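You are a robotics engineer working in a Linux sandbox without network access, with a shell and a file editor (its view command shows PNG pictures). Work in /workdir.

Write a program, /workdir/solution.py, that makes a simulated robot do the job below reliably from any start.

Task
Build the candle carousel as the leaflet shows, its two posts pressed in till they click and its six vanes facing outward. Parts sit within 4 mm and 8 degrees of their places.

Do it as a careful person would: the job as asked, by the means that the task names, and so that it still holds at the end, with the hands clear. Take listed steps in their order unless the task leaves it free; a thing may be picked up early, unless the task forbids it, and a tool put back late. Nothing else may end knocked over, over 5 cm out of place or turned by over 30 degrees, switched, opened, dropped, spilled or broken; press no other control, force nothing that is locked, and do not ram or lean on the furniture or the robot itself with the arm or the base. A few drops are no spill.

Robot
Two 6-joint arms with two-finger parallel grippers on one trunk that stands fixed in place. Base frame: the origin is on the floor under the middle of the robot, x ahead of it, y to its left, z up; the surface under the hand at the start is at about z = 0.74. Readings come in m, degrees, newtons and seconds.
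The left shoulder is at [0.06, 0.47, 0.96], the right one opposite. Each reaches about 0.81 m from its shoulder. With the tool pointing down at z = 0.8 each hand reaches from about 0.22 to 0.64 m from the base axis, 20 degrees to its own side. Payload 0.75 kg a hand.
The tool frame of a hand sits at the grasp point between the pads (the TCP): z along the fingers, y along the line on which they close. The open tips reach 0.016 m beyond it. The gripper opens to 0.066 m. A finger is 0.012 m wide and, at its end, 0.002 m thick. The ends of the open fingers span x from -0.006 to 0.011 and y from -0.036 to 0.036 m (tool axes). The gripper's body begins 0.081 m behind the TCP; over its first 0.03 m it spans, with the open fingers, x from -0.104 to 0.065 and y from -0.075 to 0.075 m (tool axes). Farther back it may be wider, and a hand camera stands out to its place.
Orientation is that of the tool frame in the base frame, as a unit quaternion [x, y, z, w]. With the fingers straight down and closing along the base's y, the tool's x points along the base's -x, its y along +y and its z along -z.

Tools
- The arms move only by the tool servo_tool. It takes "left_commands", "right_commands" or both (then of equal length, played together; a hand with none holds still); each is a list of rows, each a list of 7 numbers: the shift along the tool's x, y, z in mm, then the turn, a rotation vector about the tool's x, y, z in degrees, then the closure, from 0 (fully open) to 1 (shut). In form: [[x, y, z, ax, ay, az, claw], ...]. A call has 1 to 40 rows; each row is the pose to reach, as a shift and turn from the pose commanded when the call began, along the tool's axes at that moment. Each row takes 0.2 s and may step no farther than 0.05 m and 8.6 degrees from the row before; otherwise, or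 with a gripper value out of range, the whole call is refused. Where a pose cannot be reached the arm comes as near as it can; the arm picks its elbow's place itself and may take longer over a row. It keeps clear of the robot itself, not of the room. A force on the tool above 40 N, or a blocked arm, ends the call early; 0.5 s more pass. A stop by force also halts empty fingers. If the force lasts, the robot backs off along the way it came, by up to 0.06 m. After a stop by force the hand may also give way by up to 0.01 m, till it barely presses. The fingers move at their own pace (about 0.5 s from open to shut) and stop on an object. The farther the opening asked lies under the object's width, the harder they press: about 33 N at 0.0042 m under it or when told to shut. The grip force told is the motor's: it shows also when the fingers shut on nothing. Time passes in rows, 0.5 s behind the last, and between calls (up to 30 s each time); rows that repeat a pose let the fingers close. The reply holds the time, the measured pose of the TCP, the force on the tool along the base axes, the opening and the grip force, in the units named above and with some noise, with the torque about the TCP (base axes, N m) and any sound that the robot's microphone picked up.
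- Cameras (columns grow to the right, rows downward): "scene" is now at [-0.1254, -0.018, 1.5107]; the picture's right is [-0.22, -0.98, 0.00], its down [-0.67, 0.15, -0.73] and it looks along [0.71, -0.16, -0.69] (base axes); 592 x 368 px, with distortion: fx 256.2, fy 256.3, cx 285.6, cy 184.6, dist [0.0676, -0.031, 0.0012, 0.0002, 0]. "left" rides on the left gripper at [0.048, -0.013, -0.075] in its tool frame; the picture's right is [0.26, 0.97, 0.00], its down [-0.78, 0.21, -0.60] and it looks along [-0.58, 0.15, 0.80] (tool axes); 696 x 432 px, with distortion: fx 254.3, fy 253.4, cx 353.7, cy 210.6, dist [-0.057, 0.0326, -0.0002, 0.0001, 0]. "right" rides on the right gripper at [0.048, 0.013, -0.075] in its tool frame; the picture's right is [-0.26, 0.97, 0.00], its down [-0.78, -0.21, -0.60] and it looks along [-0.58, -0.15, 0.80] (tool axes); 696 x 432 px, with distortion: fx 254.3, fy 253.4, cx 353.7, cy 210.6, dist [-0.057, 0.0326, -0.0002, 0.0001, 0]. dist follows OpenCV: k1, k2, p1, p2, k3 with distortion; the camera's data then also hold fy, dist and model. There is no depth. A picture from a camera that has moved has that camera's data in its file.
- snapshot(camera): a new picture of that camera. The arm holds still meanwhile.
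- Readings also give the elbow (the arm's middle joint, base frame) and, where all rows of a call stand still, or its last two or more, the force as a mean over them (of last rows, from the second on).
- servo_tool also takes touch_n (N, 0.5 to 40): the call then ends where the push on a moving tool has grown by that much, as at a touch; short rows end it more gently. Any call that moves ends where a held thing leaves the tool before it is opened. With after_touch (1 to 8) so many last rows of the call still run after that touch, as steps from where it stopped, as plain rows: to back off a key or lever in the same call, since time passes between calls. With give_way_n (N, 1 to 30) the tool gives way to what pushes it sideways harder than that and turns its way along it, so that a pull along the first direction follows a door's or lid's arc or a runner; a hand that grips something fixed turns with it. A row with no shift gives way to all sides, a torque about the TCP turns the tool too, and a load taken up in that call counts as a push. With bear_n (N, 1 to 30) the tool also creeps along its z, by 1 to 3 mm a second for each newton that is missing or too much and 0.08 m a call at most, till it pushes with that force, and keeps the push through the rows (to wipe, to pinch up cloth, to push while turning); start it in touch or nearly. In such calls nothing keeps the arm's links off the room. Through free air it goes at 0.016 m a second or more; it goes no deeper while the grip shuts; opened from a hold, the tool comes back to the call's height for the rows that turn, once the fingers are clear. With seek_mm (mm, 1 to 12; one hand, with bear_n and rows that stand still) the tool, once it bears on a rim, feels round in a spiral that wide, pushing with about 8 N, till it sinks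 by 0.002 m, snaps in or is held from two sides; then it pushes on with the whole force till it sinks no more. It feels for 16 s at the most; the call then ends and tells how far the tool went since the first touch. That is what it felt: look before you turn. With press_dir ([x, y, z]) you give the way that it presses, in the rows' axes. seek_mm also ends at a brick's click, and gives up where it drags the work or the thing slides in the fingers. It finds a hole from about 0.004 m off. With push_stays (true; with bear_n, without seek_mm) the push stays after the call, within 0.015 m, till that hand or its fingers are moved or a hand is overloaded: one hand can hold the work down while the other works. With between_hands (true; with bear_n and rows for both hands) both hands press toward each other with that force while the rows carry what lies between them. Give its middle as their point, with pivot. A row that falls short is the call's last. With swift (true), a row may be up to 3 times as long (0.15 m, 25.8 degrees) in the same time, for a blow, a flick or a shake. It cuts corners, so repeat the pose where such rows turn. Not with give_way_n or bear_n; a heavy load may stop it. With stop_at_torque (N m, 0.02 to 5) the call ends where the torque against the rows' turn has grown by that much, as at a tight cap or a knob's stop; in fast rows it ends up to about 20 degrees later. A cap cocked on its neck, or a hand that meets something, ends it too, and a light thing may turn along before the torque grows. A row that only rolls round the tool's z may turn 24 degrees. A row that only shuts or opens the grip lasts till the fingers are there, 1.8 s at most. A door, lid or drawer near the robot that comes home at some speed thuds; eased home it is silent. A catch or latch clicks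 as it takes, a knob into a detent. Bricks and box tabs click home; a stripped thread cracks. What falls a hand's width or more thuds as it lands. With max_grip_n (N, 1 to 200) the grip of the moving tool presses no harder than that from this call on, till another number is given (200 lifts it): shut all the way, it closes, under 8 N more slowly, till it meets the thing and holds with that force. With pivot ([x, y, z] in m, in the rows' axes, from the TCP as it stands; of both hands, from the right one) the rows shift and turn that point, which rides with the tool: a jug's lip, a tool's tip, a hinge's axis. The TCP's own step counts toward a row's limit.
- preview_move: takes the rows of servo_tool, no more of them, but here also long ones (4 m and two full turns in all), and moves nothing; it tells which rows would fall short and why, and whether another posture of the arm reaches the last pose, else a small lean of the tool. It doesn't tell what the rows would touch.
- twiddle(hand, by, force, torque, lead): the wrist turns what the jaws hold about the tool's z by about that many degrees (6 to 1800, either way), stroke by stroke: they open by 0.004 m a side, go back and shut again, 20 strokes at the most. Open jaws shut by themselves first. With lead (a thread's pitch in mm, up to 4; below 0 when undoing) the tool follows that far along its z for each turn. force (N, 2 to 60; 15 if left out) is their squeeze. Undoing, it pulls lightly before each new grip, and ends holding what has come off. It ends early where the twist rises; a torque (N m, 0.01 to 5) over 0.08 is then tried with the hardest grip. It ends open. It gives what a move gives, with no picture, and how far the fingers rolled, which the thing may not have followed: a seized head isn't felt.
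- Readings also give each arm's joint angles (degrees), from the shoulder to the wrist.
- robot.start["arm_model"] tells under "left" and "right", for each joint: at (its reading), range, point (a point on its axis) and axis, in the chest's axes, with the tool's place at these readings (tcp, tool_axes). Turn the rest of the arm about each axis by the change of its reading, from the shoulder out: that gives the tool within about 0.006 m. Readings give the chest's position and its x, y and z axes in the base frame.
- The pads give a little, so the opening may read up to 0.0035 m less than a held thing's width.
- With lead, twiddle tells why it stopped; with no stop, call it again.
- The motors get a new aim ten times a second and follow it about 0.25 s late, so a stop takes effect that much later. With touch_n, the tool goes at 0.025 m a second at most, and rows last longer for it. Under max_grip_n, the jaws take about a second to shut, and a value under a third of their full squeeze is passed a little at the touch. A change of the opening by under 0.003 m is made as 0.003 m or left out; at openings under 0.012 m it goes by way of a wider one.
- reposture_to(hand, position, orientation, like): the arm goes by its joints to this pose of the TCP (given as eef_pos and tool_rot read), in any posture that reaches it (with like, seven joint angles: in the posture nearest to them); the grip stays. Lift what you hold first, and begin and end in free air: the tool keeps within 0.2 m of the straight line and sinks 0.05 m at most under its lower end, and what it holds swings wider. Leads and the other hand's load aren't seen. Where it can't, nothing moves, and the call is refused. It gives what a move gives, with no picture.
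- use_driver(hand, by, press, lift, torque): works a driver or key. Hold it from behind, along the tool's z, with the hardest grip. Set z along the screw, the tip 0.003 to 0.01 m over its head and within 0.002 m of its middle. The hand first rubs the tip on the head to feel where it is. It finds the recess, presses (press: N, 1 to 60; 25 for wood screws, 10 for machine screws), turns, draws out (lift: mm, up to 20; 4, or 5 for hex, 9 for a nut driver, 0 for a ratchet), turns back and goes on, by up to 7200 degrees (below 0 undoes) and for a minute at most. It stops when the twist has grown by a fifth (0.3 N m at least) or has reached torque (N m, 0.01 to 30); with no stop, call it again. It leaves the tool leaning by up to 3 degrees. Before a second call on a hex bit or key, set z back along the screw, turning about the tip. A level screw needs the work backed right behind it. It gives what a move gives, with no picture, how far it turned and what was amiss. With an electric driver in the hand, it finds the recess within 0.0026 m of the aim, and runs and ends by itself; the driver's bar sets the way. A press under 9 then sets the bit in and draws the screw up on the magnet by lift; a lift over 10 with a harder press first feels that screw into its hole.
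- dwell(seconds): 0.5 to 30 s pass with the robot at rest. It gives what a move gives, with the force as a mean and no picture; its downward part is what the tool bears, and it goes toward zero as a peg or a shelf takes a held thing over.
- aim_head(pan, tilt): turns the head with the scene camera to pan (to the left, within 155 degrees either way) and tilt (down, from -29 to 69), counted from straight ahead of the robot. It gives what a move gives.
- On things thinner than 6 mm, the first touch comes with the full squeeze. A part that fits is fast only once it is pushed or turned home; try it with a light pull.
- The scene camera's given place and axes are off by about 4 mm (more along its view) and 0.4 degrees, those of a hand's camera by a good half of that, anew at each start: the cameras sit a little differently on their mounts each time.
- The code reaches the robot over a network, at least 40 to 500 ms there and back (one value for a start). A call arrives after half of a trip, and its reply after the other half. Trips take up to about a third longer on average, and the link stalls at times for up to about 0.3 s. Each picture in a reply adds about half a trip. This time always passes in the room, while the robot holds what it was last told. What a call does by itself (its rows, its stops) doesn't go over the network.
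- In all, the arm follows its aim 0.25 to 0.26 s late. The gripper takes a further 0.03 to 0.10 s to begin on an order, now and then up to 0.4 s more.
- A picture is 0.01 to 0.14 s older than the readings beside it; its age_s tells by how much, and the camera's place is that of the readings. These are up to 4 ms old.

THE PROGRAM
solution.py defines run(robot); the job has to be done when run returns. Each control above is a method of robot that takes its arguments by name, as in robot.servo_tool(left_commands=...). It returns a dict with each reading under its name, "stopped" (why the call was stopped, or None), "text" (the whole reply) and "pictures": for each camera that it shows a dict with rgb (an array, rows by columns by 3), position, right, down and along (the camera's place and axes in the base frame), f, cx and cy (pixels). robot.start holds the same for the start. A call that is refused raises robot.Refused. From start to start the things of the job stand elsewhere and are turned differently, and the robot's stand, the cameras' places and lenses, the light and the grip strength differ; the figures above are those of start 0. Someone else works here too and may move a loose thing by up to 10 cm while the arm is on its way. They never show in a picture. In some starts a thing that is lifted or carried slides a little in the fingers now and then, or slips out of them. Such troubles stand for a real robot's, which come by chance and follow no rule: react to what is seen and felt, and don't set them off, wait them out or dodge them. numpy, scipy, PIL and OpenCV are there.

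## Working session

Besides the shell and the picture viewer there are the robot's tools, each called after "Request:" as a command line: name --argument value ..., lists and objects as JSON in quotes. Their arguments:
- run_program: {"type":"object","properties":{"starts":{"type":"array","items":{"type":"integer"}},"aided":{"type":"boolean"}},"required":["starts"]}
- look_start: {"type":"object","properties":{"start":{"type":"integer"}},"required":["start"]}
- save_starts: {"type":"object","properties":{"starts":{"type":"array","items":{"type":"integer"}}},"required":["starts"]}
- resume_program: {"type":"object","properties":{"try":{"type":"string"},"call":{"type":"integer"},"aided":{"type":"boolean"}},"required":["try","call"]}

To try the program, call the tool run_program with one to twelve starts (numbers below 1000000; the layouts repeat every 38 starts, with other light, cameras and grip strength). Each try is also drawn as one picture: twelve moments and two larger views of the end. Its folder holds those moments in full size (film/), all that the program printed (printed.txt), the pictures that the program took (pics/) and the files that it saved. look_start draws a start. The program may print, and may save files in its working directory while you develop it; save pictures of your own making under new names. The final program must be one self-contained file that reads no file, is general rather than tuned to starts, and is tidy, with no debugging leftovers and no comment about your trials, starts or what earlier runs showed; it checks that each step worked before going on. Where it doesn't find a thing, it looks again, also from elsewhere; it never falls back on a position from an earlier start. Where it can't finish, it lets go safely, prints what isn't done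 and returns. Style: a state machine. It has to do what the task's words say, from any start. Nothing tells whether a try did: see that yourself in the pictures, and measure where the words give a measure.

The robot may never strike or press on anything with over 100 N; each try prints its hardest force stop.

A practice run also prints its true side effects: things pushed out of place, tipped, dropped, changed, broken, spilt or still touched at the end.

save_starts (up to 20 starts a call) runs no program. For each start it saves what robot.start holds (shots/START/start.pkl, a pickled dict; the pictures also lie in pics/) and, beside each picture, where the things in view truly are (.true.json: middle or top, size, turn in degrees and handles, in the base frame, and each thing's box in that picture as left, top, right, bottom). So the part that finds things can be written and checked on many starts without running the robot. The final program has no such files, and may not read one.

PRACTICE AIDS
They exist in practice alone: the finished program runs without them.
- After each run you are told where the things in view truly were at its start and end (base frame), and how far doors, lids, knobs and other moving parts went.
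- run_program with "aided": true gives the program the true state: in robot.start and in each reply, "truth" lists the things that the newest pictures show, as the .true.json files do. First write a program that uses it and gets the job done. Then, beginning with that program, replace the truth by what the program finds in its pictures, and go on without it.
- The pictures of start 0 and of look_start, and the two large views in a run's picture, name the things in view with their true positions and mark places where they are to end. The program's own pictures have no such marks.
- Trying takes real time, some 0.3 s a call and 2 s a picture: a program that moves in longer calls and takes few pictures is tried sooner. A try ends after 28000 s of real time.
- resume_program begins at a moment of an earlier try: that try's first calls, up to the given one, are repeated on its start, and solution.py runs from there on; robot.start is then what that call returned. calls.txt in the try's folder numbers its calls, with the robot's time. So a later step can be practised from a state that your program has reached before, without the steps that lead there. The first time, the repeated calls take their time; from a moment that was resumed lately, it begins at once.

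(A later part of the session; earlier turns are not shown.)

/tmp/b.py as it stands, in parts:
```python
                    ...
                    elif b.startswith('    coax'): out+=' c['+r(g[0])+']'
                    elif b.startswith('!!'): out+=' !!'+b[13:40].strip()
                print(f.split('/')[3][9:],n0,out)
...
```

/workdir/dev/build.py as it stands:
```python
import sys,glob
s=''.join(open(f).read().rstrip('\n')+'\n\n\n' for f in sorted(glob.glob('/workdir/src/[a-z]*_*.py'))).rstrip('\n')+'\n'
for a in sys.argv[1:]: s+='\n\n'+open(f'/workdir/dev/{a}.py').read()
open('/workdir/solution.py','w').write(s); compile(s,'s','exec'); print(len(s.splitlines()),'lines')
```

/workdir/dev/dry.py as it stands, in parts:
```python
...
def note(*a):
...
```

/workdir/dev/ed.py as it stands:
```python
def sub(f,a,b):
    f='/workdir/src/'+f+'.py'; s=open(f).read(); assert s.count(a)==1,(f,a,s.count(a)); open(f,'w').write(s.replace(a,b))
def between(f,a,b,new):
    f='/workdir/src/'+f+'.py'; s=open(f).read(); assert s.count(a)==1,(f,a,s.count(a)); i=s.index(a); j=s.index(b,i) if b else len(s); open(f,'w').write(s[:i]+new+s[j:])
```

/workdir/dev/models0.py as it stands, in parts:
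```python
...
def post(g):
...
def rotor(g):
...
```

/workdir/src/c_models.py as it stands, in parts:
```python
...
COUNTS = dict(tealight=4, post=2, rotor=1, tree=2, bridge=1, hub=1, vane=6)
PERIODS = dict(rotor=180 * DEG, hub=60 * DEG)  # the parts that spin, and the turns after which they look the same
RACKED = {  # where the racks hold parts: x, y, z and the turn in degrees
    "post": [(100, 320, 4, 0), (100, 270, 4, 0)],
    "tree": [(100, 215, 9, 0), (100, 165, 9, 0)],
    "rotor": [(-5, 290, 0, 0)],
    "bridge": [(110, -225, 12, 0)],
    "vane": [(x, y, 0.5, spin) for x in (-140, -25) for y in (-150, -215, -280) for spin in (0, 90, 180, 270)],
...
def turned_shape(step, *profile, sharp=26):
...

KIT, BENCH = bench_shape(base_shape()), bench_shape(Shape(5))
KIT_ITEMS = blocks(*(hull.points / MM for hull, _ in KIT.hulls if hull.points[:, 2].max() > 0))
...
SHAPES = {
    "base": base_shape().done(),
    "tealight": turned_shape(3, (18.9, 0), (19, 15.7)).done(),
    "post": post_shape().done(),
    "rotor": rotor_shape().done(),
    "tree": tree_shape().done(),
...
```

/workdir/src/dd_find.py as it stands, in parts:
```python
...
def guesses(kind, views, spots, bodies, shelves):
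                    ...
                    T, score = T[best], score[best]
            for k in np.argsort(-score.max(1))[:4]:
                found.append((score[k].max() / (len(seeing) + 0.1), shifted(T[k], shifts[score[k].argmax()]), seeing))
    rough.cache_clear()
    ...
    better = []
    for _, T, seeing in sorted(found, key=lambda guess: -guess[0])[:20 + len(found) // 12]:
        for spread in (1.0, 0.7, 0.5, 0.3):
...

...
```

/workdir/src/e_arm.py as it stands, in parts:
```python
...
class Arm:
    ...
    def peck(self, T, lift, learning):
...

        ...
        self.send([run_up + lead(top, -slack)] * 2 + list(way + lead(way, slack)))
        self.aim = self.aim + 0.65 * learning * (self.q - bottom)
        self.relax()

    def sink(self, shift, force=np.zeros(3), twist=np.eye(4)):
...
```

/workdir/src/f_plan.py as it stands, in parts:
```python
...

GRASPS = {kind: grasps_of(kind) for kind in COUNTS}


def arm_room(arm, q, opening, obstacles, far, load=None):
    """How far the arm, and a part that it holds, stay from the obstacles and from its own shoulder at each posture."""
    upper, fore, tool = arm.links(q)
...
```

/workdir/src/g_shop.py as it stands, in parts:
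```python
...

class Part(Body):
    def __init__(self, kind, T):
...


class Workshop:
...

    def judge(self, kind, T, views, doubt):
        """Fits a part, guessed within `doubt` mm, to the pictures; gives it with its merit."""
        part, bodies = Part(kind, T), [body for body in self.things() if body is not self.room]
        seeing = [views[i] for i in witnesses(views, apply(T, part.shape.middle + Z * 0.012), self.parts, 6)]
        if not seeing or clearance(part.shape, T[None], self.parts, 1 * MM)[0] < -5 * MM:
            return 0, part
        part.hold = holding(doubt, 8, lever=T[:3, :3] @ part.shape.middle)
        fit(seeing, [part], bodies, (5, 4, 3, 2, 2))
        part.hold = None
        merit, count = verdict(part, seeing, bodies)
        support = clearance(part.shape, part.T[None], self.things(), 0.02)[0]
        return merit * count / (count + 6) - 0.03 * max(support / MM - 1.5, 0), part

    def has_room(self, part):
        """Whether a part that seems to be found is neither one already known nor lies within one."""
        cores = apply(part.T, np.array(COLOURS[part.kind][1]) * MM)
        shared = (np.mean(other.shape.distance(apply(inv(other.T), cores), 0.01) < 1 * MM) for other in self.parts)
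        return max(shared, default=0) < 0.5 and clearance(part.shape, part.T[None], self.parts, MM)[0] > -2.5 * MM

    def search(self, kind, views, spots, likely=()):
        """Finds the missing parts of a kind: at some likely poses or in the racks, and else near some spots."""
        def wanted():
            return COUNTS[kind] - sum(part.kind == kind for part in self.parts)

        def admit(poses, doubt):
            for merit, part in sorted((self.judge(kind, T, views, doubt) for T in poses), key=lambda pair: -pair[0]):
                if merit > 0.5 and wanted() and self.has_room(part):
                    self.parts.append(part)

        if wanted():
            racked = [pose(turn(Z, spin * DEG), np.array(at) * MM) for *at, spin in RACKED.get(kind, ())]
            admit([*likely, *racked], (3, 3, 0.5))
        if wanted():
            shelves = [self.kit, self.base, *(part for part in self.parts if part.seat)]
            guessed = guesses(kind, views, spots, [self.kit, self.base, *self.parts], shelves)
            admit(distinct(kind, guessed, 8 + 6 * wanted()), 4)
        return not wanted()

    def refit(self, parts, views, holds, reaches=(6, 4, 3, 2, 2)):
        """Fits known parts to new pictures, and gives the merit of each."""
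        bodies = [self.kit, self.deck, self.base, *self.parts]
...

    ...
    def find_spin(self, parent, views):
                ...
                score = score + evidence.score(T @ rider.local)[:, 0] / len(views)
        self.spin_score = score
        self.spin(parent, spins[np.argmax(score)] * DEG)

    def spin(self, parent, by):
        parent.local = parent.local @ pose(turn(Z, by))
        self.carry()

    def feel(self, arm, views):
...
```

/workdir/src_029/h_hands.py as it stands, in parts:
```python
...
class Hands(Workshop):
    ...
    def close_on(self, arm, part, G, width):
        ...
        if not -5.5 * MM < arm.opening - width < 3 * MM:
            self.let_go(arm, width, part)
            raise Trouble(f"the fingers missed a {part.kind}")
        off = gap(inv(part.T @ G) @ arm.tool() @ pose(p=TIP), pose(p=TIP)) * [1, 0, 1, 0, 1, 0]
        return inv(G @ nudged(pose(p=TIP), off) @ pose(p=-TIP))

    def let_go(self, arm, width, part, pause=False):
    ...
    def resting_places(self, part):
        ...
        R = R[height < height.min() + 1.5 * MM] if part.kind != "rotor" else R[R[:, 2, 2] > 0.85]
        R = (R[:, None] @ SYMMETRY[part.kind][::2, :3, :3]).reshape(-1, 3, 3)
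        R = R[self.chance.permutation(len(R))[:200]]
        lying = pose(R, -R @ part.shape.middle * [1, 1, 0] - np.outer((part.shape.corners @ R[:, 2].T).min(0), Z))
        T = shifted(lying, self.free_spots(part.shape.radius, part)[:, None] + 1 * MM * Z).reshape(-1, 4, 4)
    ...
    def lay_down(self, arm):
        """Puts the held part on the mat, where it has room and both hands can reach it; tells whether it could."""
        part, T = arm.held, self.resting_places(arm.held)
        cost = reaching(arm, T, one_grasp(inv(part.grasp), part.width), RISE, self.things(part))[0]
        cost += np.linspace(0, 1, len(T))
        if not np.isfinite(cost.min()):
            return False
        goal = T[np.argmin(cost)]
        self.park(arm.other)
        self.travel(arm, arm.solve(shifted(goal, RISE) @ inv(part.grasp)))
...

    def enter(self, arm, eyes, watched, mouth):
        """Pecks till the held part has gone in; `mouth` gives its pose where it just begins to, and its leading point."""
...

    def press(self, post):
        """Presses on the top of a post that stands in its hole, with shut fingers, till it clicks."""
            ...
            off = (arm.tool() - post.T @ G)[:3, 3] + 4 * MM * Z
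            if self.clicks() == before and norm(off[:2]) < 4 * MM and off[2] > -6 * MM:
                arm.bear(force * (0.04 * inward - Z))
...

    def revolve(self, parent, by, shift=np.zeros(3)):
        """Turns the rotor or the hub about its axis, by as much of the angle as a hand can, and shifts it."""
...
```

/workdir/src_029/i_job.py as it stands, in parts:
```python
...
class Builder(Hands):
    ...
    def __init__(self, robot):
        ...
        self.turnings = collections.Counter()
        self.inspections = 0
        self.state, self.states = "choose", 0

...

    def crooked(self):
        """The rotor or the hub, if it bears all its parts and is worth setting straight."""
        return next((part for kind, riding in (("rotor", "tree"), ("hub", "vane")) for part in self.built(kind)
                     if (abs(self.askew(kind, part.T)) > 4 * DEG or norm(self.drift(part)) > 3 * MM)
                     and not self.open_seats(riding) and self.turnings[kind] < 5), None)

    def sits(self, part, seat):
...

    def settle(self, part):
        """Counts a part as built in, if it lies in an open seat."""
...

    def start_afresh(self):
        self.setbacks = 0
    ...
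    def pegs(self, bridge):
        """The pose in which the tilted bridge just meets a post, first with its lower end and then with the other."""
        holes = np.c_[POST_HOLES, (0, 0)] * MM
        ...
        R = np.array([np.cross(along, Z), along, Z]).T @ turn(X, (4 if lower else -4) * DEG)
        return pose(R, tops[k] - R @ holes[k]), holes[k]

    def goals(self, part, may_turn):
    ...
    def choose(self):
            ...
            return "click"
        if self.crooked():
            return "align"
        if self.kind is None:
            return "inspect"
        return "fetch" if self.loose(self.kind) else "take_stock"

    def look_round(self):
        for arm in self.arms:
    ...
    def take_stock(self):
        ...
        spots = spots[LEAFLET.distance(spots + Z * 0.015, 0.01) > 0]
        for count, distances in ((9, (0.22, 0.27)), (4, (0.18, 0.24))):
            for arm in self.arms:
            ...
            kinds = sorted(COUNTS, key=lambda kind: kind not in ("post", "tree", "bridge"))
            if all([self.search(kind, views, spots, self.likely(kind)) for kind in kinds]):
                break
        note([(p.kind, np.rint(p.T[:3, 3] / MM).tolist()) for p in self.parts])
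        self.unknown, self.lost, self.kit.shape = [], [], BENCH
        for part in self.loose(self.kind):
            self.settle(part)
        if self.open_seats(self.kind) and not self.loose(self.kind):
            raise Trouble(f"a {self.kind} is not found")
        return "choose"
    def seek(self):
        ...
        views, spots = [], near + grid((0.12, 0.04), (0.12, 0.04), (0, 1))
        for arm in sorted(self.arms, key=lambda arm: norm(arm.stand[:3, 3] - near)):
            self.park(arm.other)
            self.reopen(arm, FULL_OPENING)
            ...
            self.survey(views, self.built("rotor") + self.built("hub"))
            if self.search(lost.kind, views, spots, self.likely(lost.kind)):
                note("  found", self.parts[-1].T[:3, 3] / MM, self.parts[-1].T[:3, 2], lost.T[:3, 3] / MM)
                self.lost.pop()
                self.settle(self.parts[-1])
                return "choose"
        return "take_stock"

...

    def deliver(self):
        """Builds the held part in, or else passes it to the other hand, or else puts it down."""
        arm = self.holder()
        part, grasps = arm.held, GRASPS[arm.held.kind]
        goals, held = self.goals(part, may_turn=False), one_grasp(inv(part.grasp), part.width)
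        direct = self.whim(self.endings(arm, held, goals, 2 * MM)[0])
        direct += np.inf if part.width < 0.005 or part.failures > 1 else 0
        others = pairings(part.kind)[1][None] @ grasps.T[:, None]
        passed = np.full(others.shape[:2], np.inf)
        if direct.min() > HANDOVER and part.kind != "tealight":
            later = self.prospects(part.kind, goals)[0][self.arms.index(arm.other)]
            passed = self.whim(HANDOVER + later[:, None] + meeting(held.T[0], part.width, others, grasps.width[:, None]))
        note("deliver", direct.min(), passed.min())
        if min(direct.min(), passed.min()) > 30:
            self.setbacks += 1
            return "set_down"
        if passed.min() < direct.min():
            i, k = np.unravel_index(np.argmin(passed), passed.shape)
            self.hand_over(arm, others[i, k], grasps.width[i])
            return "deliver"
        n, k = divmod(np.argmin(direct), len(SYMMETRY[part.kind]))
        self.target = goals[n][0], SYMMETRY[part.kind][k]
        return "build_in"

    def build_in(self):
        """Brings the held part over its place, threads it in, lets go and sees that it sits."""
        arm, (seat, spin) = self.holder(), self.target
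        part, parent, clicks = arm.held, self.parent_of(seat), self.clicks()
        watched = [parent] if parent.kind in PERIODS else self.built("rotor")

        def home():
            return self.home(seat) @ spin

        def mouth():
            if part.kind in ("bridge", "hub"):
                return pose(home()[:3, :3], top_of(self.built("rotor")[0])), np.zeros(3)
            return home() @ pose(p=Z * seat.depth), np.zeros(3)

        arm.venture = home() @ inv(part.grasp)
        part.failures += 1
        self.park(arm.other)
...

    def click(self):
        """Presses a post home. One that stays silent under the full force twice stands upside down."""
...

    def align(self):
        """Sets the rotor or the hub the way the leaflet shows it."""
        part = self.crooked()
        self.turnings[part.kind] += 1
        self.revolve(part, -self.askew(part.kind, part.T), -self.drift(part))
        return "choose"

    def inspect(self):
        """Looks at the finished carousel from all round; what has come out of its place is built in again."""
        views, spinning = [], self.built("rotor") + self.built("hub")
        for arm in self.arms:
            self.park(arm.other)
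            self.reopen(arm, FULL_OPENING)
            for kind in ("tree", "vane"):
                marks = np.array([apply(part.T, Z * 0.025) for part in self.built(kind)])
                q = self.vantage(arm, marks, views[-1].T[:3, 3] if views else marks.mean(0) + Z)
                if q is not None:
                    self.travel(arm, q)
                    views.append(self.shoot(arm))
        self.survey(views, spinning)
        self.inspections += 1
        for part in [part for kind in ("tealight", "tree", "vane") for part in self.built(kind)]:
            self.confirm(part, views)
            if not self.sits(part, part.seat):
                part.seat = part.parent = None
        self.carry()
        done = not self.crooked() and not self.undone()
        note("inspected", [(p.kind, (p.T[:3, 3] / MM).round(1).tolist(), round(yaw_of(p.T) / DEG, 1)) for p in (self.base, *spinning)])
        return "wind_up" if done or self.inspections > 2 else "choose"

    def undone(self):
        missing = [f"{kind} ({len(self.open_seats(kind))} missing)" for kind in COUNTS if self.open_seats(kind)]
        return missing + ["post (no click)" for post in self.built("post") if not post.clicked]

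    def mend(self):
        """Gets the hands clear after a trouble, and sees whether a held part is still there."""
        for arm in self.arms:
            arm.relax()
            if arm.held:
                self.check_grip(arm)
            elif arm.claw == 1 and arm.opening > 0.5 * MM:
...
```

View /workdir/pics/m.png

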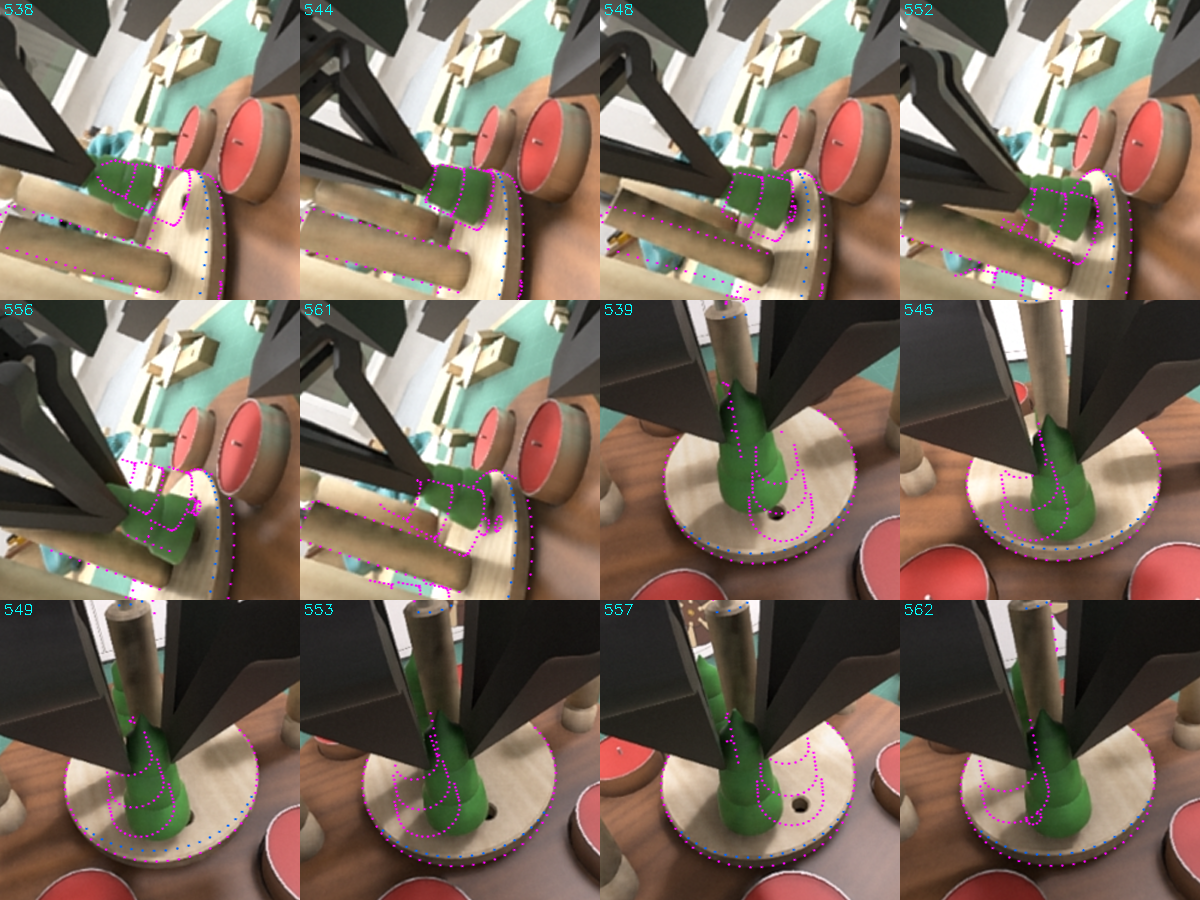

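```bash
cd /workdir && sed -i "s/elif b.startswith('!!')/elif b.startswith('  push'): out+=' P['+r(g[0])+']'\n                    elif b.startswith('!!')/" /tmp/b.py && python /tmp/b.py bridge 029 | cut -c1-560
```

```text
38 n=736  [1.3 1.6 7.5]^ [-2.0 2.0 -0.3]^ [-0.8 3.6 1.1] [1.4 -0.4 -1.6] c[0.8 -2.5 1.0] [-0.7 0.0 0.1] !!the right arm is at the end
38 n=798  [-1.3 -0.3 2.0]^ [0.5 -0.1 4.5]^ [0.2 -0.3 -2.6] [-2.1 0.5 1.8]^ [-1.9 1.7 1.9]^ [1.9 -3.2 2.2] [3.3 -1.1 1.9] [2.0 -1.5 1.8] [0.8 2.1 -1.8] c[0.3 2.6 -1.8] c[1.3 2.4 -2.0] [4.3 -3.5 2.8] [-0.7 -1.8 2.1] [1.1 -0.6 2.4] [-0.1 0.0 2.7] [0.2 -0.8 2.6] [0.5 0.3 2.7] [0.0 -0.4 2.8] [1.1 -2.1 2.7] [0.3 -0.0 2.7] [0.1 0.2 2.9] [-0.0 -1.5 3.0] [-0.3 -1.3 3.2] [3.1 0.0 3.3] [-1.1 -1.9 3.4] [-0.5 1.1 3.2] [1.9 1.1 3.3] [0.2 -1.7 3.1] [0.4 -0.9 3.5] !!a bridge does not find its
38 n=959  [0.5 -1.5 3.0]^ [0.1 -0.7 2.2]^ [0.1 -0.1 -3.3] [-1.3 -2.0 2.2]^ [0.7 -1.3 3.2]^ [-0.6 0.8 9.0] [0.5 0.8 3.1] [-1.0 1.0 -4.1] P[0.4 1.2 0.2]
40 n=887  [0.7 0.5 1.9]^ [0.8 1.9 1.6] [-2.3 0.0 1.9] [-2.3 -0.1 1.9] [-2.4 1.5 2.5] [-1.4 2.5 2.3] [0.9 0.9 2.7] [1.7 -0.5 2.3] [1.4 0.6 2.4] [0.2 0.4 2.6] [2.1 -1.5 2.4] [-1.1 -1.5 2.2] [2.4 -0.7 5.3] [-1.7 -1.0 1.9] [0.8 -1.2 3.2] [0.0 0.0 2.0] [-0.6 -0.2 2.0] [2.2 0.8 1.8] [-0.0 -0.6 1.9] [-0.5 -0.6 1.9] [2.9 -0.2 2.2] [0.9 4.9 3.2] [3.1 2.1 1.7] [1.7 0.5 1.8] !!a bridge does not find its
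40 n=1022  [0.3 0.7 2.3]^ [1.5 -1.6 1.6] [-2.0 -0.7 0.9] [-1.2 -0.2 0.8] [-0.2 -1.4 -5.3] [1.2 0.7 2.8]^ [1.2 -0.0 3.9]^ [-0.5 0.0 6.2] [-0.2 -0.2 -2.2] c[-0.4 -0.5 -6.1] P[-0.3 0.2 0.7]
41 n=729  [0.3 0.4 5.2]^ [-0.5 1.3 -4.2] [-1.1 -0.7 8.2]^ [-1.0 -0.2 1.4]^ [-1.0 -0.8 -3.9] P[-0.2 -0.4 -0.1]
55 n=1069  [1.0 -1.9 2.4]^ [0.1 -0.8 2.1]^ [1.6 3.7 2.9] [3.1 4.0 0.8] [-2.1 6.0 1.1] [1.6 -8.6 1.0] [0.6 3.1 -4.2] [-0.8 0.3 4.4]^ [-0.6 0.2 -2.0] c[-1.6 -0.7 0.8] [0.3 -0.5 -2.3] c[0.4 0.4 -11.3]
57 n=804  [0.7 0.2 3.6]^ [-0.5 2.9 -7.8] [-0.8 -2.8 7.4]^ [-2.4 -0.3 5.9]^ [0.2 -0.1 -10.9]
69 n=658  [-0.3 1.0 1.1]^ [4.0 4.8 4.4] [-2.0 1.7 0.2] [-0.4 -2.4 -0.0] [0.4 -0.2 -0.2] [5.7 -1.5 1.2] [-0.4 4.2 -0.1] [-2.7 2.7 -0.1] [-0.2 1.5 0.0] [-2.0 3.4 2.8] [-1.8 -1.0 0.5] [-3.1 0.4 0.4] [-0.1 -1.3 0.6] [0.1 0.7 0.9] [2.5 0.8 0.4] [1.3 1.0 0.1] [4.3 2.4 0.2] [1.5 0.3 0.3] [-0.6 1.5 0.3] [-0.1 2.6 0.3] [0.3 1.8 0.1] !!a bridge cannot be made out
69 n=803  [2.4 0.6 6.0]^ [-0.2 -1.5 1.6]^ [2.3 -1.3 -1.5] c[0.0 -1.0 -4.2] [-1.6 -1.4 1.6]^ [-1.6 -0.7 1.4]^ [-0.2 2.4 1.1] [1.2 0.3 3.9] [0.8 0.9 4.6] [-0.2 1.0 -8.2] P[0.1 -0.1 0.8]
84 n=699  [-1.2 -0.3 1.2]^ [-0.6 -0.4 5.1]^ [1.0 -1.2 -5.5] [-1.1 -0.2 1.4]^ [-0.3 1.1 3.7]^ [-3.6 -1.1 1.0] [-1.5 -1.4 2.7] [-1.5 -0.1 0.9] [0.2 -0.7 -8.0] P[-0.2 -0.2 -0.2]
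90 n=965  [0.3 1.8 6.5]^ [1.8 1.9 5.0]^ [1.2 0.9 1.6] [1.0 -0.2 1.6] [0.1 -0.3 2.4] [0.4 1.7 5.2] [1.5 2.2 3.7] [1.1 2.2 1.8] [1.7 0.2 3.5] [2.4 1.7 3.8] [1.8 -0.2 3.0] [-0.9 2.0 2.1] [-1.4 2.0 2.4] [-1.1 2.1 2.1] [-0.8 0.8 2.5] [-0.9 1.5 2.3] [-1.1 2.6 4.7] [1.7 3.7 5.8] [1.2 1.7 3.9] [-0.1 1.7 2.5] [-1.0 2.4 3.0] [-0.7 0.9 1.8] [-0.5 1.2 1.9] [-1.6 0.9 2.0] !!a bridge does not find its
90 n=1106  [1.9 0.2 3.9]^ [-0.3 -0.1 2.8]^ [-0.0 -1.3 -3.6] [-1.1 -0.4 3.4]^ [-0.2 -0.1 3.5]^ [-0.6 -0.4 6.5] [-1.4 -2.3 -0.4] [-1.2 -1.4 0.3] [-0.9 -1.4 -3.8] P[0.7 -0.0 2.7] P[0.7 0.3 0.1]
```

```bash
cd /workdir && cat > /tmp/e3.py <<'EOF'
exec(open('/workdir/dev/ed.py').read())
# ---- arm
sub('e_arm','''        self.aim = self.aim + 0.65 * learning * (self.q - bottom)
        self.relax()
''','''        blocked = norm((self.tool() - T)[:3, 3]) > 11 * MM
        self.aim = self.aim + 0.65 * (learning and not blocked) * (self.q - bottom)
        self.relax()
        if blocked:
            raise Trouble(f"something is in the {self.side} hand's way")
''')
# ---- finding
sub('dd_find','''            for k in np.argsort(-score.max(1))[:4]:
''','''            order = np.argsort(-score.max(1))
            leaders = np.unique(np.rint(angle(T[order, :3, 2], Z) / (15 * DEG)), return_index=True)[1]  # of each tilt
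            for k in order[sorted({0, 1, 2, *np.sort(leaders)[:3]})]:
''')
sub('dd_find','[:20 + len(found) // 12]','[:24 + len(found) // 10]')
# ---- shop
between('g_shop','    def judge(','    def refit(','''    def judge(self, kind, T, views, doubt):
        """Fits a part, guessed within `doubt` mm, to the pictures; gives it with its merit."""
        part, bodies = Part(kind, T), [body for body in self.things() if body is not self.room]
        seeing = [views[i] for i in witnesses(views, apply(T, part.shape.middle + Z * 0.012), self.parts, 6)]
        if not seeing:
            return 0, part
        if kind in PERIODS:
            self.find_spin(part, seeing)
        part.prior, part.hold = part.T, holding(doubt, 8, lever=part.T[:3, :3] @ part.shape.middle)
        fit(seeing, [part], bodies, (5, 4, 3, 2, 2))
        part.hold = None
        merit, count = verdict(part, seeing, bodies)
        support = clearance(part.shape, part.T[None], self.things(), 0.02)[0]
        return merit * count / (count + 6) - 0.03 * max(support / MM - 1.5, 0), part

    def has_room(self, part, threaded):
        """Whether a part that seems to be found is none of those known and, unless `threaded`, reaches into none."""
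        cores = apply(part.T, np.array(COLOURS[part.kind][1]) * MM)
        shared = (np.mean(other.shape.distance(apply(inv(other.T), cores), 0.01) < 1 * MM) for other in self.parts)
        return max(shared, default=0) < 0.5 and (threaded or clearance(part.shape, part.T[None], self.parts, MM) > -2.5 * MM)

    def missing(self, kind):
        return COUNTS[kind] - sum(part.kind == kind for part in self.parts)

    def search(self, kinds, views, spots, likely, least):
        """Finds missing parts at some likely poses or in the racks, and else near some spots; the clearest first."""
        found = []

        def admit(least):
            for merit, part, threaded in sorted(found, key=lambda find: -find[0]):
                if merit > least and self.missing(part.kind) and self.has_room(part, threaded):
                    note("    admit", part.kind, merit, part.T[:3, 3] / MM, part.T[:3, 2])
                    self.parts.append(part)

        for kind in filter(self.missing, kinds):
            racked = [pose(turn(Z, spin * DEG), np.array(at) * MM) for *at, spin in RACKED.get(kind, ())]
            found += [(*self.judge(kind, T, views, (3, 3, 0.5)), False) for T in racked]
            found += [(*self.judge(kind, T, views, 3), True) for T in likely(kind)]
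            admit(CLEAR)
        for kind in filter(self.missing, kinds):
            shelves = [self.kit, self.base, *(part for part in self.parts if part.seat)]
            guessed = [(score, T) for score, T in guesses(kind, views, spots, [self.kit, self.base, *self.parts], shelves)
                       if clearance(SHAPES[kind], T[None], self.parts, MM) > -5 * MM]
            found += [(*self.judge(kind, T, views, 4), False) for T in distinct(kind, guessed, 8 + 6 * self.missing(kind))]
            admit(CLEAR)
        admit(least)
        return not any(map(self.missing, kinds))

''')
sub('g_shop','''class Part(Body):''','''CLEAR = 0.6  # the merit from which a part counts as found beyond doubt


class Part(Body):''')
sub('g_shop','''        self.spin_score = score
''','')
sub('g_shop','''    def spin(self, parent, by):
        parent.local = parent.local @ pose(turn(Z, by))
        self.carry()
''','''    def spin(self, part, by):
        """Takes the rotor or the hub to be turned farther about its axis, with all that rides on it."""
        part.T = part.T @ pose(turn(Z, by))
        if part.parent:
            part.local = inv(part.parent.T) @ part.T
        self.carry()
''')
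# ---- hands
sub('h_hands','''            self.let_go(arm, width, part)
            raise Trouble(f"the fingers missed a {part.kind}")
''','''            self.let_go(arm, width, part)
            if not part.seat and part is not arm.other.held:
                self.lose(part, "escaped the fingers")
            raise Trouble(f"the fingers missed a {part.kind}")
''')
sub('h_hands','''        R = (R[:, None] @ SYMMETRY[part.kind][::2, :3, :3]).reshape(-1, 3, 3)
        R = R[self.chance.permutation(len(R))[:200]]
''','''        R = (R[:, None] @ SYMMETRY[part.kind][:, :3, :3]).reshape(-1, 3, 3)
        R = R[self.chance.permutation(len(R))[:300]]
''')
sub('h_hands','''        part, T = arm.held, self.resting_places(arm.held)
        cost = reaching(arm, T, one_grasp(inv(part.grasp), part.width), RISE, self.things(part))[0]
        cost += np.linspace(0, 1, len(T))
        if not np.isfinite(cost.min()):
            return False
        goal = T[np.argmin(cost)]
''','''        part, places = arm.held, self.resting_places(arm.held)
        for height in np.array([0, 2, 4, 7]) * MM:
            T = shifted(places, height * Z)
            cost = reaching(arm, T, one_grasp(inv(part.grasp), part.width), RISE, self.things(part))[0]
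            if cost.min(initial=np.inf) < 8:
                break
        else:
            return False
        goal = T[np.argmin(cost + np.linspace(0, 1, len(T)))]
''')
between('h_hands','    def enter(','    def press(','''    def enter(self, arm, look, mouth):
        """Pecks till the held part has gone in, with a look from above the hole before each try.

        `mouth` gives the part's pose where it just begins to go in, its leading point, and how high it may rise.
        """
        part = arm.held

        def off():
            """How far the part is above the mouth, and beside it."""
            self.carry()
            T, point, _ = mouth()
            miss = apply(part.T - T, point)
            return miss @ T[:3, 2], miss - T[:3, 2] * (miss @ T[:3, 2])

        for _ in range(12 if part.kind == "bridge" else 7):
            up, headroom = mouth()[0][:3, 2], mouth()[2]
            if off()[0] < headroom - 2.5 * MM:
                arm.line(shifted(arm.tool(), up * (headroom - off()[0])), speed=0.15)
                arm.relax()
            look()
            note("  above", np.r_[off()[1][:2], off()[0]] / MM, *self.slid)
            T, _, headroom = mouth()
            T, up = T @ inv(part.grasp), T[:3, 2]
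            if norm(off()[1]) > 0.02 or hand_room(T[None], arm.opening, self.things(part), 2 * MM) < -1 * MM:
                raise Trouble(f"the place for a {part.kind} has moved")
            for _ in range(2 if headroom > 7 * MM else 0):
                arm.peck(shifted(T, 4.5 * MM * up), 6.5 * MM * up, learning=True)
                note("  peck", 0, 3.5, np.r_[off()[1][:2], off()[0]] / MM)
                if norm(off()[1]) < 1.2 * MM:
                    break
            arm.peck(shifted(T, -3.5 * MM * up), 9.5 * MM * up, learning=False)
            if off()[0] < -0.8 * MM:
                look()
            level, aside = off()
            note("  peck", 0, -3.5, np.r_[aside[:2], level] / MM, *self.slid)
            for _ in range(2):
                if -2.5 * MM < level < -0.8 * MM and norm(aside) < 3 * MM:
                    arm.sink(-4 * MM * up - 0.5 * aside, -1.5 * up)
                    look()
                    level, aside = off()
                    note("    coax", np.r_[aside[:2], level] / MM, *self.slid)
            if level <= -2.5 * MM and norm(aside) < 4.5 * MM:
                return
        raise Trouble(f"a {part.kind} does not find its way in")

    def push_home(self, arm, look, home, within):
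        """Slides the held part down till it is home or goes no farther, and tells how far above home it is."""
        part, last = arm.held, np.inf
        for force in (0, 2, 3, 4, 5, 6):
            self.carry()
            up, miss = home()[:3, 2], gap(part.T, home())
            above = miss[:3] @ up
            if above < within or (last - above < 0.5 * MM and above < within + 1 * MM):
                break
            last = above
            twist = about(part.T[:3, 3], turn(-0.7 * miss[3:] * (norm(miss[3:]) > 2 * DEG) * (part.kind == "vane")))
            arm.sink(-0.5 * miss[:3] - up * (0.5 * above + 1.5 * MM), -force * up, twist)
            look()
            note("  push", (part.T[:3, 3] - home()[:3, 3]) / MM, gap(part.T, home())[3:] / DEG, *self.slid)
        return (part.T - home())[:3, 3] @ up

''')
sub('h_hands','norm(off[:2]) < 4 * MM and off[2] > -6 * MM','norm(off[:2]) < 5.5 * MM and off[2] > -6 * MM')
between('h_hands','    def revolve(',None,'''    def surroundings(self, parent, *without):
        """What a hand has to keep clear of while the rotor or the hub turns; the hub turns with the rotor."""
        hubs = [part for part in self.parts if part.kind == "hub" and part is not parent and self.riders(part)]
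        return self.things(*without) + [Body(SWEEP, hub.T) for hub in hubs]

    def revolve(self, parent, by, shift=np.zeros(3)):
        """Turns the rotor or the hub about its axis, by as much of the angle as a free hand can, and shifts it.

        The hub is lifted a little meanwhile, so that it does not take the rotor along.
        """
        grasps, spins, rise = GRASPS[parent.kind], SYMMETRY[parent.kind], 5 * MM * Z * (parent.kind == "hub")
        at_first, later = self.surroundings(parent, parent), self.surroundings(parent, parent, *self.riders(parent))
        for share in (1, 0.5, 0.25):
            arc = about(parent.T[:3, 3], turn(parent.T[:3, 2], np.linspace(0, by * share, 7)))
            arc, options = shifted(arc, np.linspace(0, shift, 7)), []
            for arm in (arm for arm in self.arms if not arm.held):
                cost = reaching(arm, parent.T @ spins, grasps, rise, [body for body in at_first if body is not arm.other.held])
                cost = self.whim(cost + (grasps.cost + 2 * ~grasps.firm)[:, None])
                for n in np.argsort(cost, None)[:min(np.isfinite(cost).sum(), 60)]:
                    i, k = np.unravel_index(n, cost.shape)
                    G, width = spins[k] @ grasps.T[i], grasps.width[i]
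                    more = reaching(arm, arc[2::2] @ parent.T, one_grasp(G, width), rise,
                                    [body for body in later if body is not arm.other.held]).max()
                    if np.abs(np.diff(arm.solve(arc @ parent.T @ G), axis=0)).max() < 40 * DEG:
                        options.append((cost[i, k] + more, arm, G, width))
            cost, arm, G, width = min(options, key=lambda option: option[0], default=[np.inf] * 4)
            if np.isfinite(cost):
                break
        else:
            raise Trouble(f"no hand can turn the {parent.kind}")
        note("revolve", parent.kind, by / DEG, share, arm.side, parent.kind, cost, apply(G, TIP) / MM, (parent.T @ G)[:3, 2])
        self.park(arm.other)
        self.close_on(arm, parent, G, width)
        start = arm.tool()
        arm.line(*shifted(arc @ start, rise), shifted(arc[-1] @ start, rise / 5), speed=0.2)
        turned = gap(arm.tool(), start)[3:] @ parent.T[:3, 2]
        parent.local = shifted(parent.local, shift) @ pose(turn(Z, turned))
        self.let_go(arm, width, parent)
        self.survey([self.shoot(arm)], [parent])
        note("  turned", turned / DEG, yaw_of(parent.T) / DEG)

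    def nudge(self, rotor, by):
        """Turns the rotor by pushing on a tree, which the nearly shut fingertips keep between them.

        Tells whether a hand has room for that.
        """
        def way(tree):
            return apply(about(rotor.T[:3, 3], turn(Z, by)), tree.T[:3, 3]) - tree.T[:3, 3]

        options = []
        for arm, tree in itertools.product(self.arms, self.riders(rotor)):
            slants = np.arange(-30, 31, 10) * DEG
            places = pose(turn(Z, np.arctan2(way(tree)[1], way(tree)[0]) + slants), tree.T[:3, 3])
            cost = reaching(arm, places, PUSHES, way(tree) + 5 * MM * unit(way(tree)), self.surroundings(rotor, tree))
            cost = self.whim(cost + PUSHES.cost[:, None] + 4 * slants ** 2)
            i, k = np.unravel_index(np.argmin(cost), cost.shape)
            options.append((cost[i, k], arm, tree, inv(tree.T) @ places[k] @ PUSHES.T[i]))
        cost, arm, tree, G = min(options, key=lambda option: option[0])
        if not np.isfinite(cost):
            return False
        note("revolve", "rotor", by / DEG, 1, arm.side, "push", cost, apply(G, TIP) / MM, (tree.T @ G)[:3, 2])
        goal = yaw_of(rotor.T) + by
        self.park(arm.other)
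        self.reopen(arm, NOTCH)
        self.approach(arm, tree, G, (2.5, 1.6, 2.2))
        by, start = wrapped(goal - yaw_of(rotor.T), 2 * np.pi), tree.T @ G
        steps = shifted(start, np.outer(np.arange(0, 0.012, 0.0005), start[:3, 2] * [1, 1, 0]))
        end = shifted(steps[np.argmax(hand_room(steps, arm.opening, [tree], MM) < 0)], way(tree))
        for _ in range(8):
            rest = apply(end - arm.tool(), TIP)
            note("  shove", rest / MM)
            if rest @ unit(way(tree)) < 0.8 * MM:
                break
            arm.sink(unit(rest) * np.clip(0.7 * norm(rest), 1.3 * MM, 5 * MM))
        self.spin(rotor, by)
        arm.line(backed(arm.tool(), 0.012), backed(arm.tool()), speed=0.2)
        return True
''')
sub('c_models','KIT, BENCH =','''SWEEP = turned_shape(20, (104, 14), (104, 38)).done()  # the room that the vanes take as the hub turns
KIT, BENCH =''')
sub('f_plan','''GRASPS = {kind: grasps_of(kind) for kind in COUNTS}
''','''GRASPS = {kind: grasps_of(kind) for kind in COUNTS}
PUSHES = Grasp(*map(np.array, zip(*(  # the fingertips a little short of a tree, to push it along its x
    push for x, z in ((-18, 13), (-15, 24)) for push in
    pinches((x, 0, z), (NOTCH - PLAY) / MM, np.arange(-85, -39, 5), (0,), sides=(0, 180))))))
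''')
sub('f_plan','''SWAY = ''','''NOTCH = 0.009  # the opening with which they push a round thing
SWAY = ''')
# ---- job
sub('i_job','''    def crooked(self):
        """The rotor or the hub, if it bears all its parts and is worth setting straight."""
        return next((part for kind, riding in (("rotor", "tree"), ("hub", "vane")) for part in self.built(kind)
                     if (abs(self.askew(kind, part.T)) > 4 * DEG or norm(self.drift(part)) > 3 * MM)
                     and not self.open_seats(riding) and self.turnings[kind] < 5), None)
''','''    def crooked(self, spin, shift):
        """The rotor and the hub, if they bear all their parts and are off by more than some degrees or mm."""
        return [part for kind, riding in (("rotor", "tree"), ("hub", "vane")) for part in self.built(kind)
                if (abs(self.askew(kind, part.T)) > spin * DEG or norm(self.drift(part)) > shift * MM)
                and not self.open_seats(riding)]

    def to_align(self):
        """The rotor or the hub, if it is worth setting straight; less is asked once that has been tried a few times."""
        return next((part for most, limits in ((3, (4, 2.8)), (8, (6, 3.5))) for part in self.crooked(*limits)
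                     if self.turnings[part.kind] < most), None)
''')
between('i_job','    def settle(','    def start_afresh(','''    def vacant(self, kind):
        """The open seats that are there already."""
        return [seat for seat in self.open_seats(kind) if seat.parent == "base" or self.built(seat.parent)]

    def engage(self, part, seat):
        """Takes the rotor or the hub to be turned so that a seat lies where a part has gone into it."""
        parent = self.parent_of(seat)
        here, there = apply(inv(parent.T), part.T[:3, 3]), seat.T[:3, 3]
        by = wrapped(np.arctan2(here[1], here[0]) - np.arctan2(there[1], there[0]), 2 * np.pi)
        inside = abs(norm(here[:2]) - norm(there[:2])) < 3 * MM and -5 * MM < here[2] - there[2] < seat.depth - 3.5 * MM
        if parent.kind in PERIODS and inside and 5 * DEG < abs(by) < 28 * DEG:
            note("    engaged", by / DEG)
            self.spin(parent, by)

    def attach(self, part, seat):
        part.seat, part.parent = seat, self.parent_of(seat)
        part.local = inv(part.parent.T) @ part.T

    def settle(self, part):
        """Counts a part as built in if it lies in an open seat, and else as loose."""
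        part.seat = part.parent = None
        for seat in self.vacant(part.kind):
            self.engage(part, seat)
            if self.sits(part, seat):
                self.attach(part, seat)
                return True
        return False

    def likely(self, kind):
        """The poses at which a lost part of a kind is looked for first: where it was, and in or half in its seats."""
        last = [part.T for part in self.lost if part.kind == kind]
        return last + [self.home(seat) @ pose(p=Z * height) for seat in self.vacant(kind) if last
                       for height in np.arange(0, seat.depth, 5 * MM)]

''')
sub('i_job','''        """The pose in which the tilted bridge just meets a post, first with its lower end and then with the other."""''',
 '''        """The mouth where the tilted bridge meets a post, first with its lower end and then with the other."""''')
sub('i_job','''        return pose(R, tops[k] - R @ holes[k]), holes[k]
''','''        return pose(R, tops[k] - R @ holes[k]), holes[k], (9 if k == lower else 5) * MM
''')
sub('i_job','''        if self.crooked():
            return "align"
        if self.kind is None:
            return "inspect"
''','''        if self.kind is None:
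            return "inspect"
        if self.kind == "bridge" and self.to_align() and self.setbacks < 3:
            return "align"
''')
sub('i_job','''        for count, distances in ((9, (0.22, 0.27)), (4, (0.18, 0.24))):''','''        for count, distances, least in ((9, (0.22, 0.27), CLEAR), (4, (0.18, 0.24), max(0.5 - 0.03 * self.setbacks, 0.4))):''')
sub('i_job','''            if all([self.search(kind, views, spots, self.likely(kind)) for kind in kinds]):
''','''            if self.search(kinds, views, spots, self.likely, least):
''')
sub('i_job','''        for part in self.loose(self.kind):
            self.settle(part)
        if self.open_seats(self.kind) and not self.loose(self.kind):
''','''        for part in [part for kind in COUNTS for part in self.loose(kind)]:
            self.settle(part)
        if self.open_seats(self.kind) and not self.loose(self.kind):
''')
sub('i_job','''        for arm in sorted(self.arms, key=lambda arm: norm(arm.stand[:3, 3] - near)):
''','''        for arm, least in zip(sorted(self.arms, key=lambda arm: norm(arm.stand[:3, 3] - near)), (CLEAR, 0.5)):
''')
sub('i_job','''            if self.search(lost.kind, views, spots, self.likely(lost.kind)):
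                note("  found", self.parts[-1].T[:3, 3] / MM, self.parts[-1].T[:3, 2], lost.T[:3, 3] / MM)
                self.lost.pop()
                self.settle(self.parts[-1])
                return "choose"
''','''            if self.search([lost.kind], views, spots, self.likely, least):
                note("  found", self.parts[-1].T[:3, 3] / MM, self.parts[-1].T[:3, 2], lost.T[:3, 3] / MM)
                self.lost = [part for part in self.lost if part.kind != lost.kind]
                for part in self.loose(lost.kind):
                    self.settle(part)
                return "choose"
''')
between('i_job','    def deliver(','    def click(','''    def deliver(self):
        """Builds the held part in; or has the other hand turn its seat nearer, or take it over; or puts it down."""
        arm = self.holder()
        part, grasps = arm.held, GRASPS[arm.held.kind]
        goals, held = self.goals(part, may_turn=self.setbacks < 6), one_grasp(inv(part.grasp), part.width)
        direct = self.whim(self.endings(arm, held, goals, 2 * MM)[0])
        direct += np.inf if part.width < 0.005 or part.failures > 2 else 0
        others = pairings(part.kind)[1][None] @ grasps.T[:, None]
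        passed = np.full(others.shape[:2], np.inf)
        if direct.min() > HANDOVER and part.kind != "tealight":
            later = self.prospects(part.kind, goals)[0][self.arms.index(arm.other)]
            passed = self.whim(HANDOVER + later[:, None] + meeting(held.T[0], part.width, others, grasps.width[:, None]))
        note("deliver", direct.min(), passed.min())
        if min(direct.min(), passed.min()) > 30:
            self.setbacks += 1
            return "set_down"
        if passed.min() < direct.min():
            i, k = np.unravel_index(np.argmin(passed), passed.shape)
            self.hand_over(arm, others[i, k], grasps.width[i])
            return "deliver"
        n, k = divmod(np.argmin(direct), len(SYMMETRY[part.kind]))
        seat, goal = goals[n]
        if goal.spin:
            self.setbacks += 1
            self.revolve(self.parent_of(seat), goal.spin)
            return "deliver"
        self.target = seat, SYMMETRY[part.kind][k]
        return "build_in"

    def build_in(self):
        """Brings the held part over its place, threads it in, lets go and sees that it sits."""
        arm, (seat, spin) = self.holder(), self.target
        part, parent, clicks = arm.held, self.parent_of(seat), self.clicks()
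        watched = [parent] if parent.kind in PERIODS else self.built("rotor")
        planned = self.home(seat) @ spin

        def home():
            T = self.home(seat) @ spin
            return pose(aligning(planned[:3, 2], T[:3, 2]) @ planned[:3, :3], T[:3, 3]) if part.kind == "tree" else T

        def mouth():
            on_spindle = part.kind in ("bridge", "hub")
            at = top_of(self.built("rotor")[0]) if on_spindle else apply(home(), Z * seat.depth)
            return pose(home()[:3, :3], at), np.zeros(3), 0.012

        def look():
            self.measure(arm, eyes, watched)
            self.engage(part, seat)

        arm.venture = planned @ inv(part.grasp)
        part.failures += 1
        self.park(arm.other)
        self.travel(arm, arm.solve(mouth()[0] @ pose(p=Z * 0.025) @ inv(part.grasp)))
        arm.line(mouth()[0] @ pose(p=Z * 0.012) @ inv(part.grasp))
        arm.relax()
        marks = apply(mouth()[0], np.vstack([FOOT, np.array(COLOURS[part.kind][1]) * MM]))
        if part.kind == "bridge":
            marks = np.vstack([marks] + [top_of(post) + FOOT[::3] for post in self.built("post")])
        eyes = self.watch(arm, marks, hand_bodies(arm.venture, arm.opening + PLAY))
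        self.enter(arm, look, mouth)
        if part.kind == "bridge":
            watched = self.built("post")
            arm.line(shifted(self.pegs(part)[0], Z * 0.009) @ inv(part.grasp), speed=0.1)
            arm.relax()
            self.enter(arm, look, lambda: self.pegs(part))
        above = self.push_home(arm, look, home, (3 if part.kind == "post" else 1.3) * MM)
        if above > (5 * MM if part.kind == "post" else 3.2 * MM):
            raise Trouble(f"a {part.kind} sticks on its way in")
        self.let_go(arm, part.width, part)
        part.clicked, part.failures = self.clicks() > clicks, 0
        self.attach(part, seat)
        self.confirm(part, [self.shoot(eye) for eye in eyes], watched + [part] * (part.kind in PERIODS))
        if not self.settle(part):
            raise Trouble(f"a {part.kind} does not sit in its place")
        self.start_afresh()
        return "choose"

''')
between('i_job','    def align(','    def mend(','''    def align(self):
        """Sets the rotor or the hub the way the leaflet shows it; under the bridge the rotor is pushed round."""
        part = self.to_align()
        by = -self.askew(part.kind, part.T)
        self.turnings[part.kind] += 1
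        if not (part.kind == "rotor" and self.built("bridge") and self.nudge(part, np.clip(by, -45 * DEG, 45 * DEG))):
            self.revolve(part, by, -self.drift(part))
        return "choose"

    def inspect(self):
        """Looks at the finished carousel from all round; what has come out of its place is built in again."""
        views, spinning = [], self.built("rotor") + self.built("hub")
        for arm in self.arms:
            self.park(arm.other)
            self.reopen(arm, FULL_OPENING)
            for kind in ("tree", "vane"):
                marks = np.array([apply(part.T, Z * 0.025) for part in self.built(kind)])
                q = self.vantage(arm, marks, views[-1].T[:3, 3] if views else marks.mean(0) + Z,
                                 [Body(SWEEP, spinning[1].T)])
                if q is not None:
                    self.travel(arm, q)
                    views.append(self.shoot(arm))
        self.survey(views, spinning)
        for part in [part for kind in ("tealight", "tree", "vane") for part in self.built(kind)]:
            self.confirm(part, views)
            if not self.sits(part, part.seat):
                part.seat = part.parent = None
        self.carry()
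        note("inspected", [(p.kind, (p.T[:3, 3] / MM).round(1).tolist(), round(yaw_of(p.T) / DEG, 1)) for p in (self.base, *spinning)])
        if any(map(self.open_seats, COUNTS)):
            self.setbacks += 1
            return "choose"
        return "align" if self.to_align() else "wind_up"

    def undone(self):
        missing = [f"{kind} ({len(self.open_seats(kind))} missing)" for kind in COUNTS if self.open_seats(kind)]
        silent = ["post (no click)" for post in self.built("post") if not post.clicked]
        return missing + silent + [f"{part.kind} (not straight)" for part in self.crooked(8, 4)]

''')
sub('i_job','''        self.inspections = 0
''','')
EOF
python /tmp/e3.py && python dev/build.py spy go cfg
```

```text
2583 lines
```

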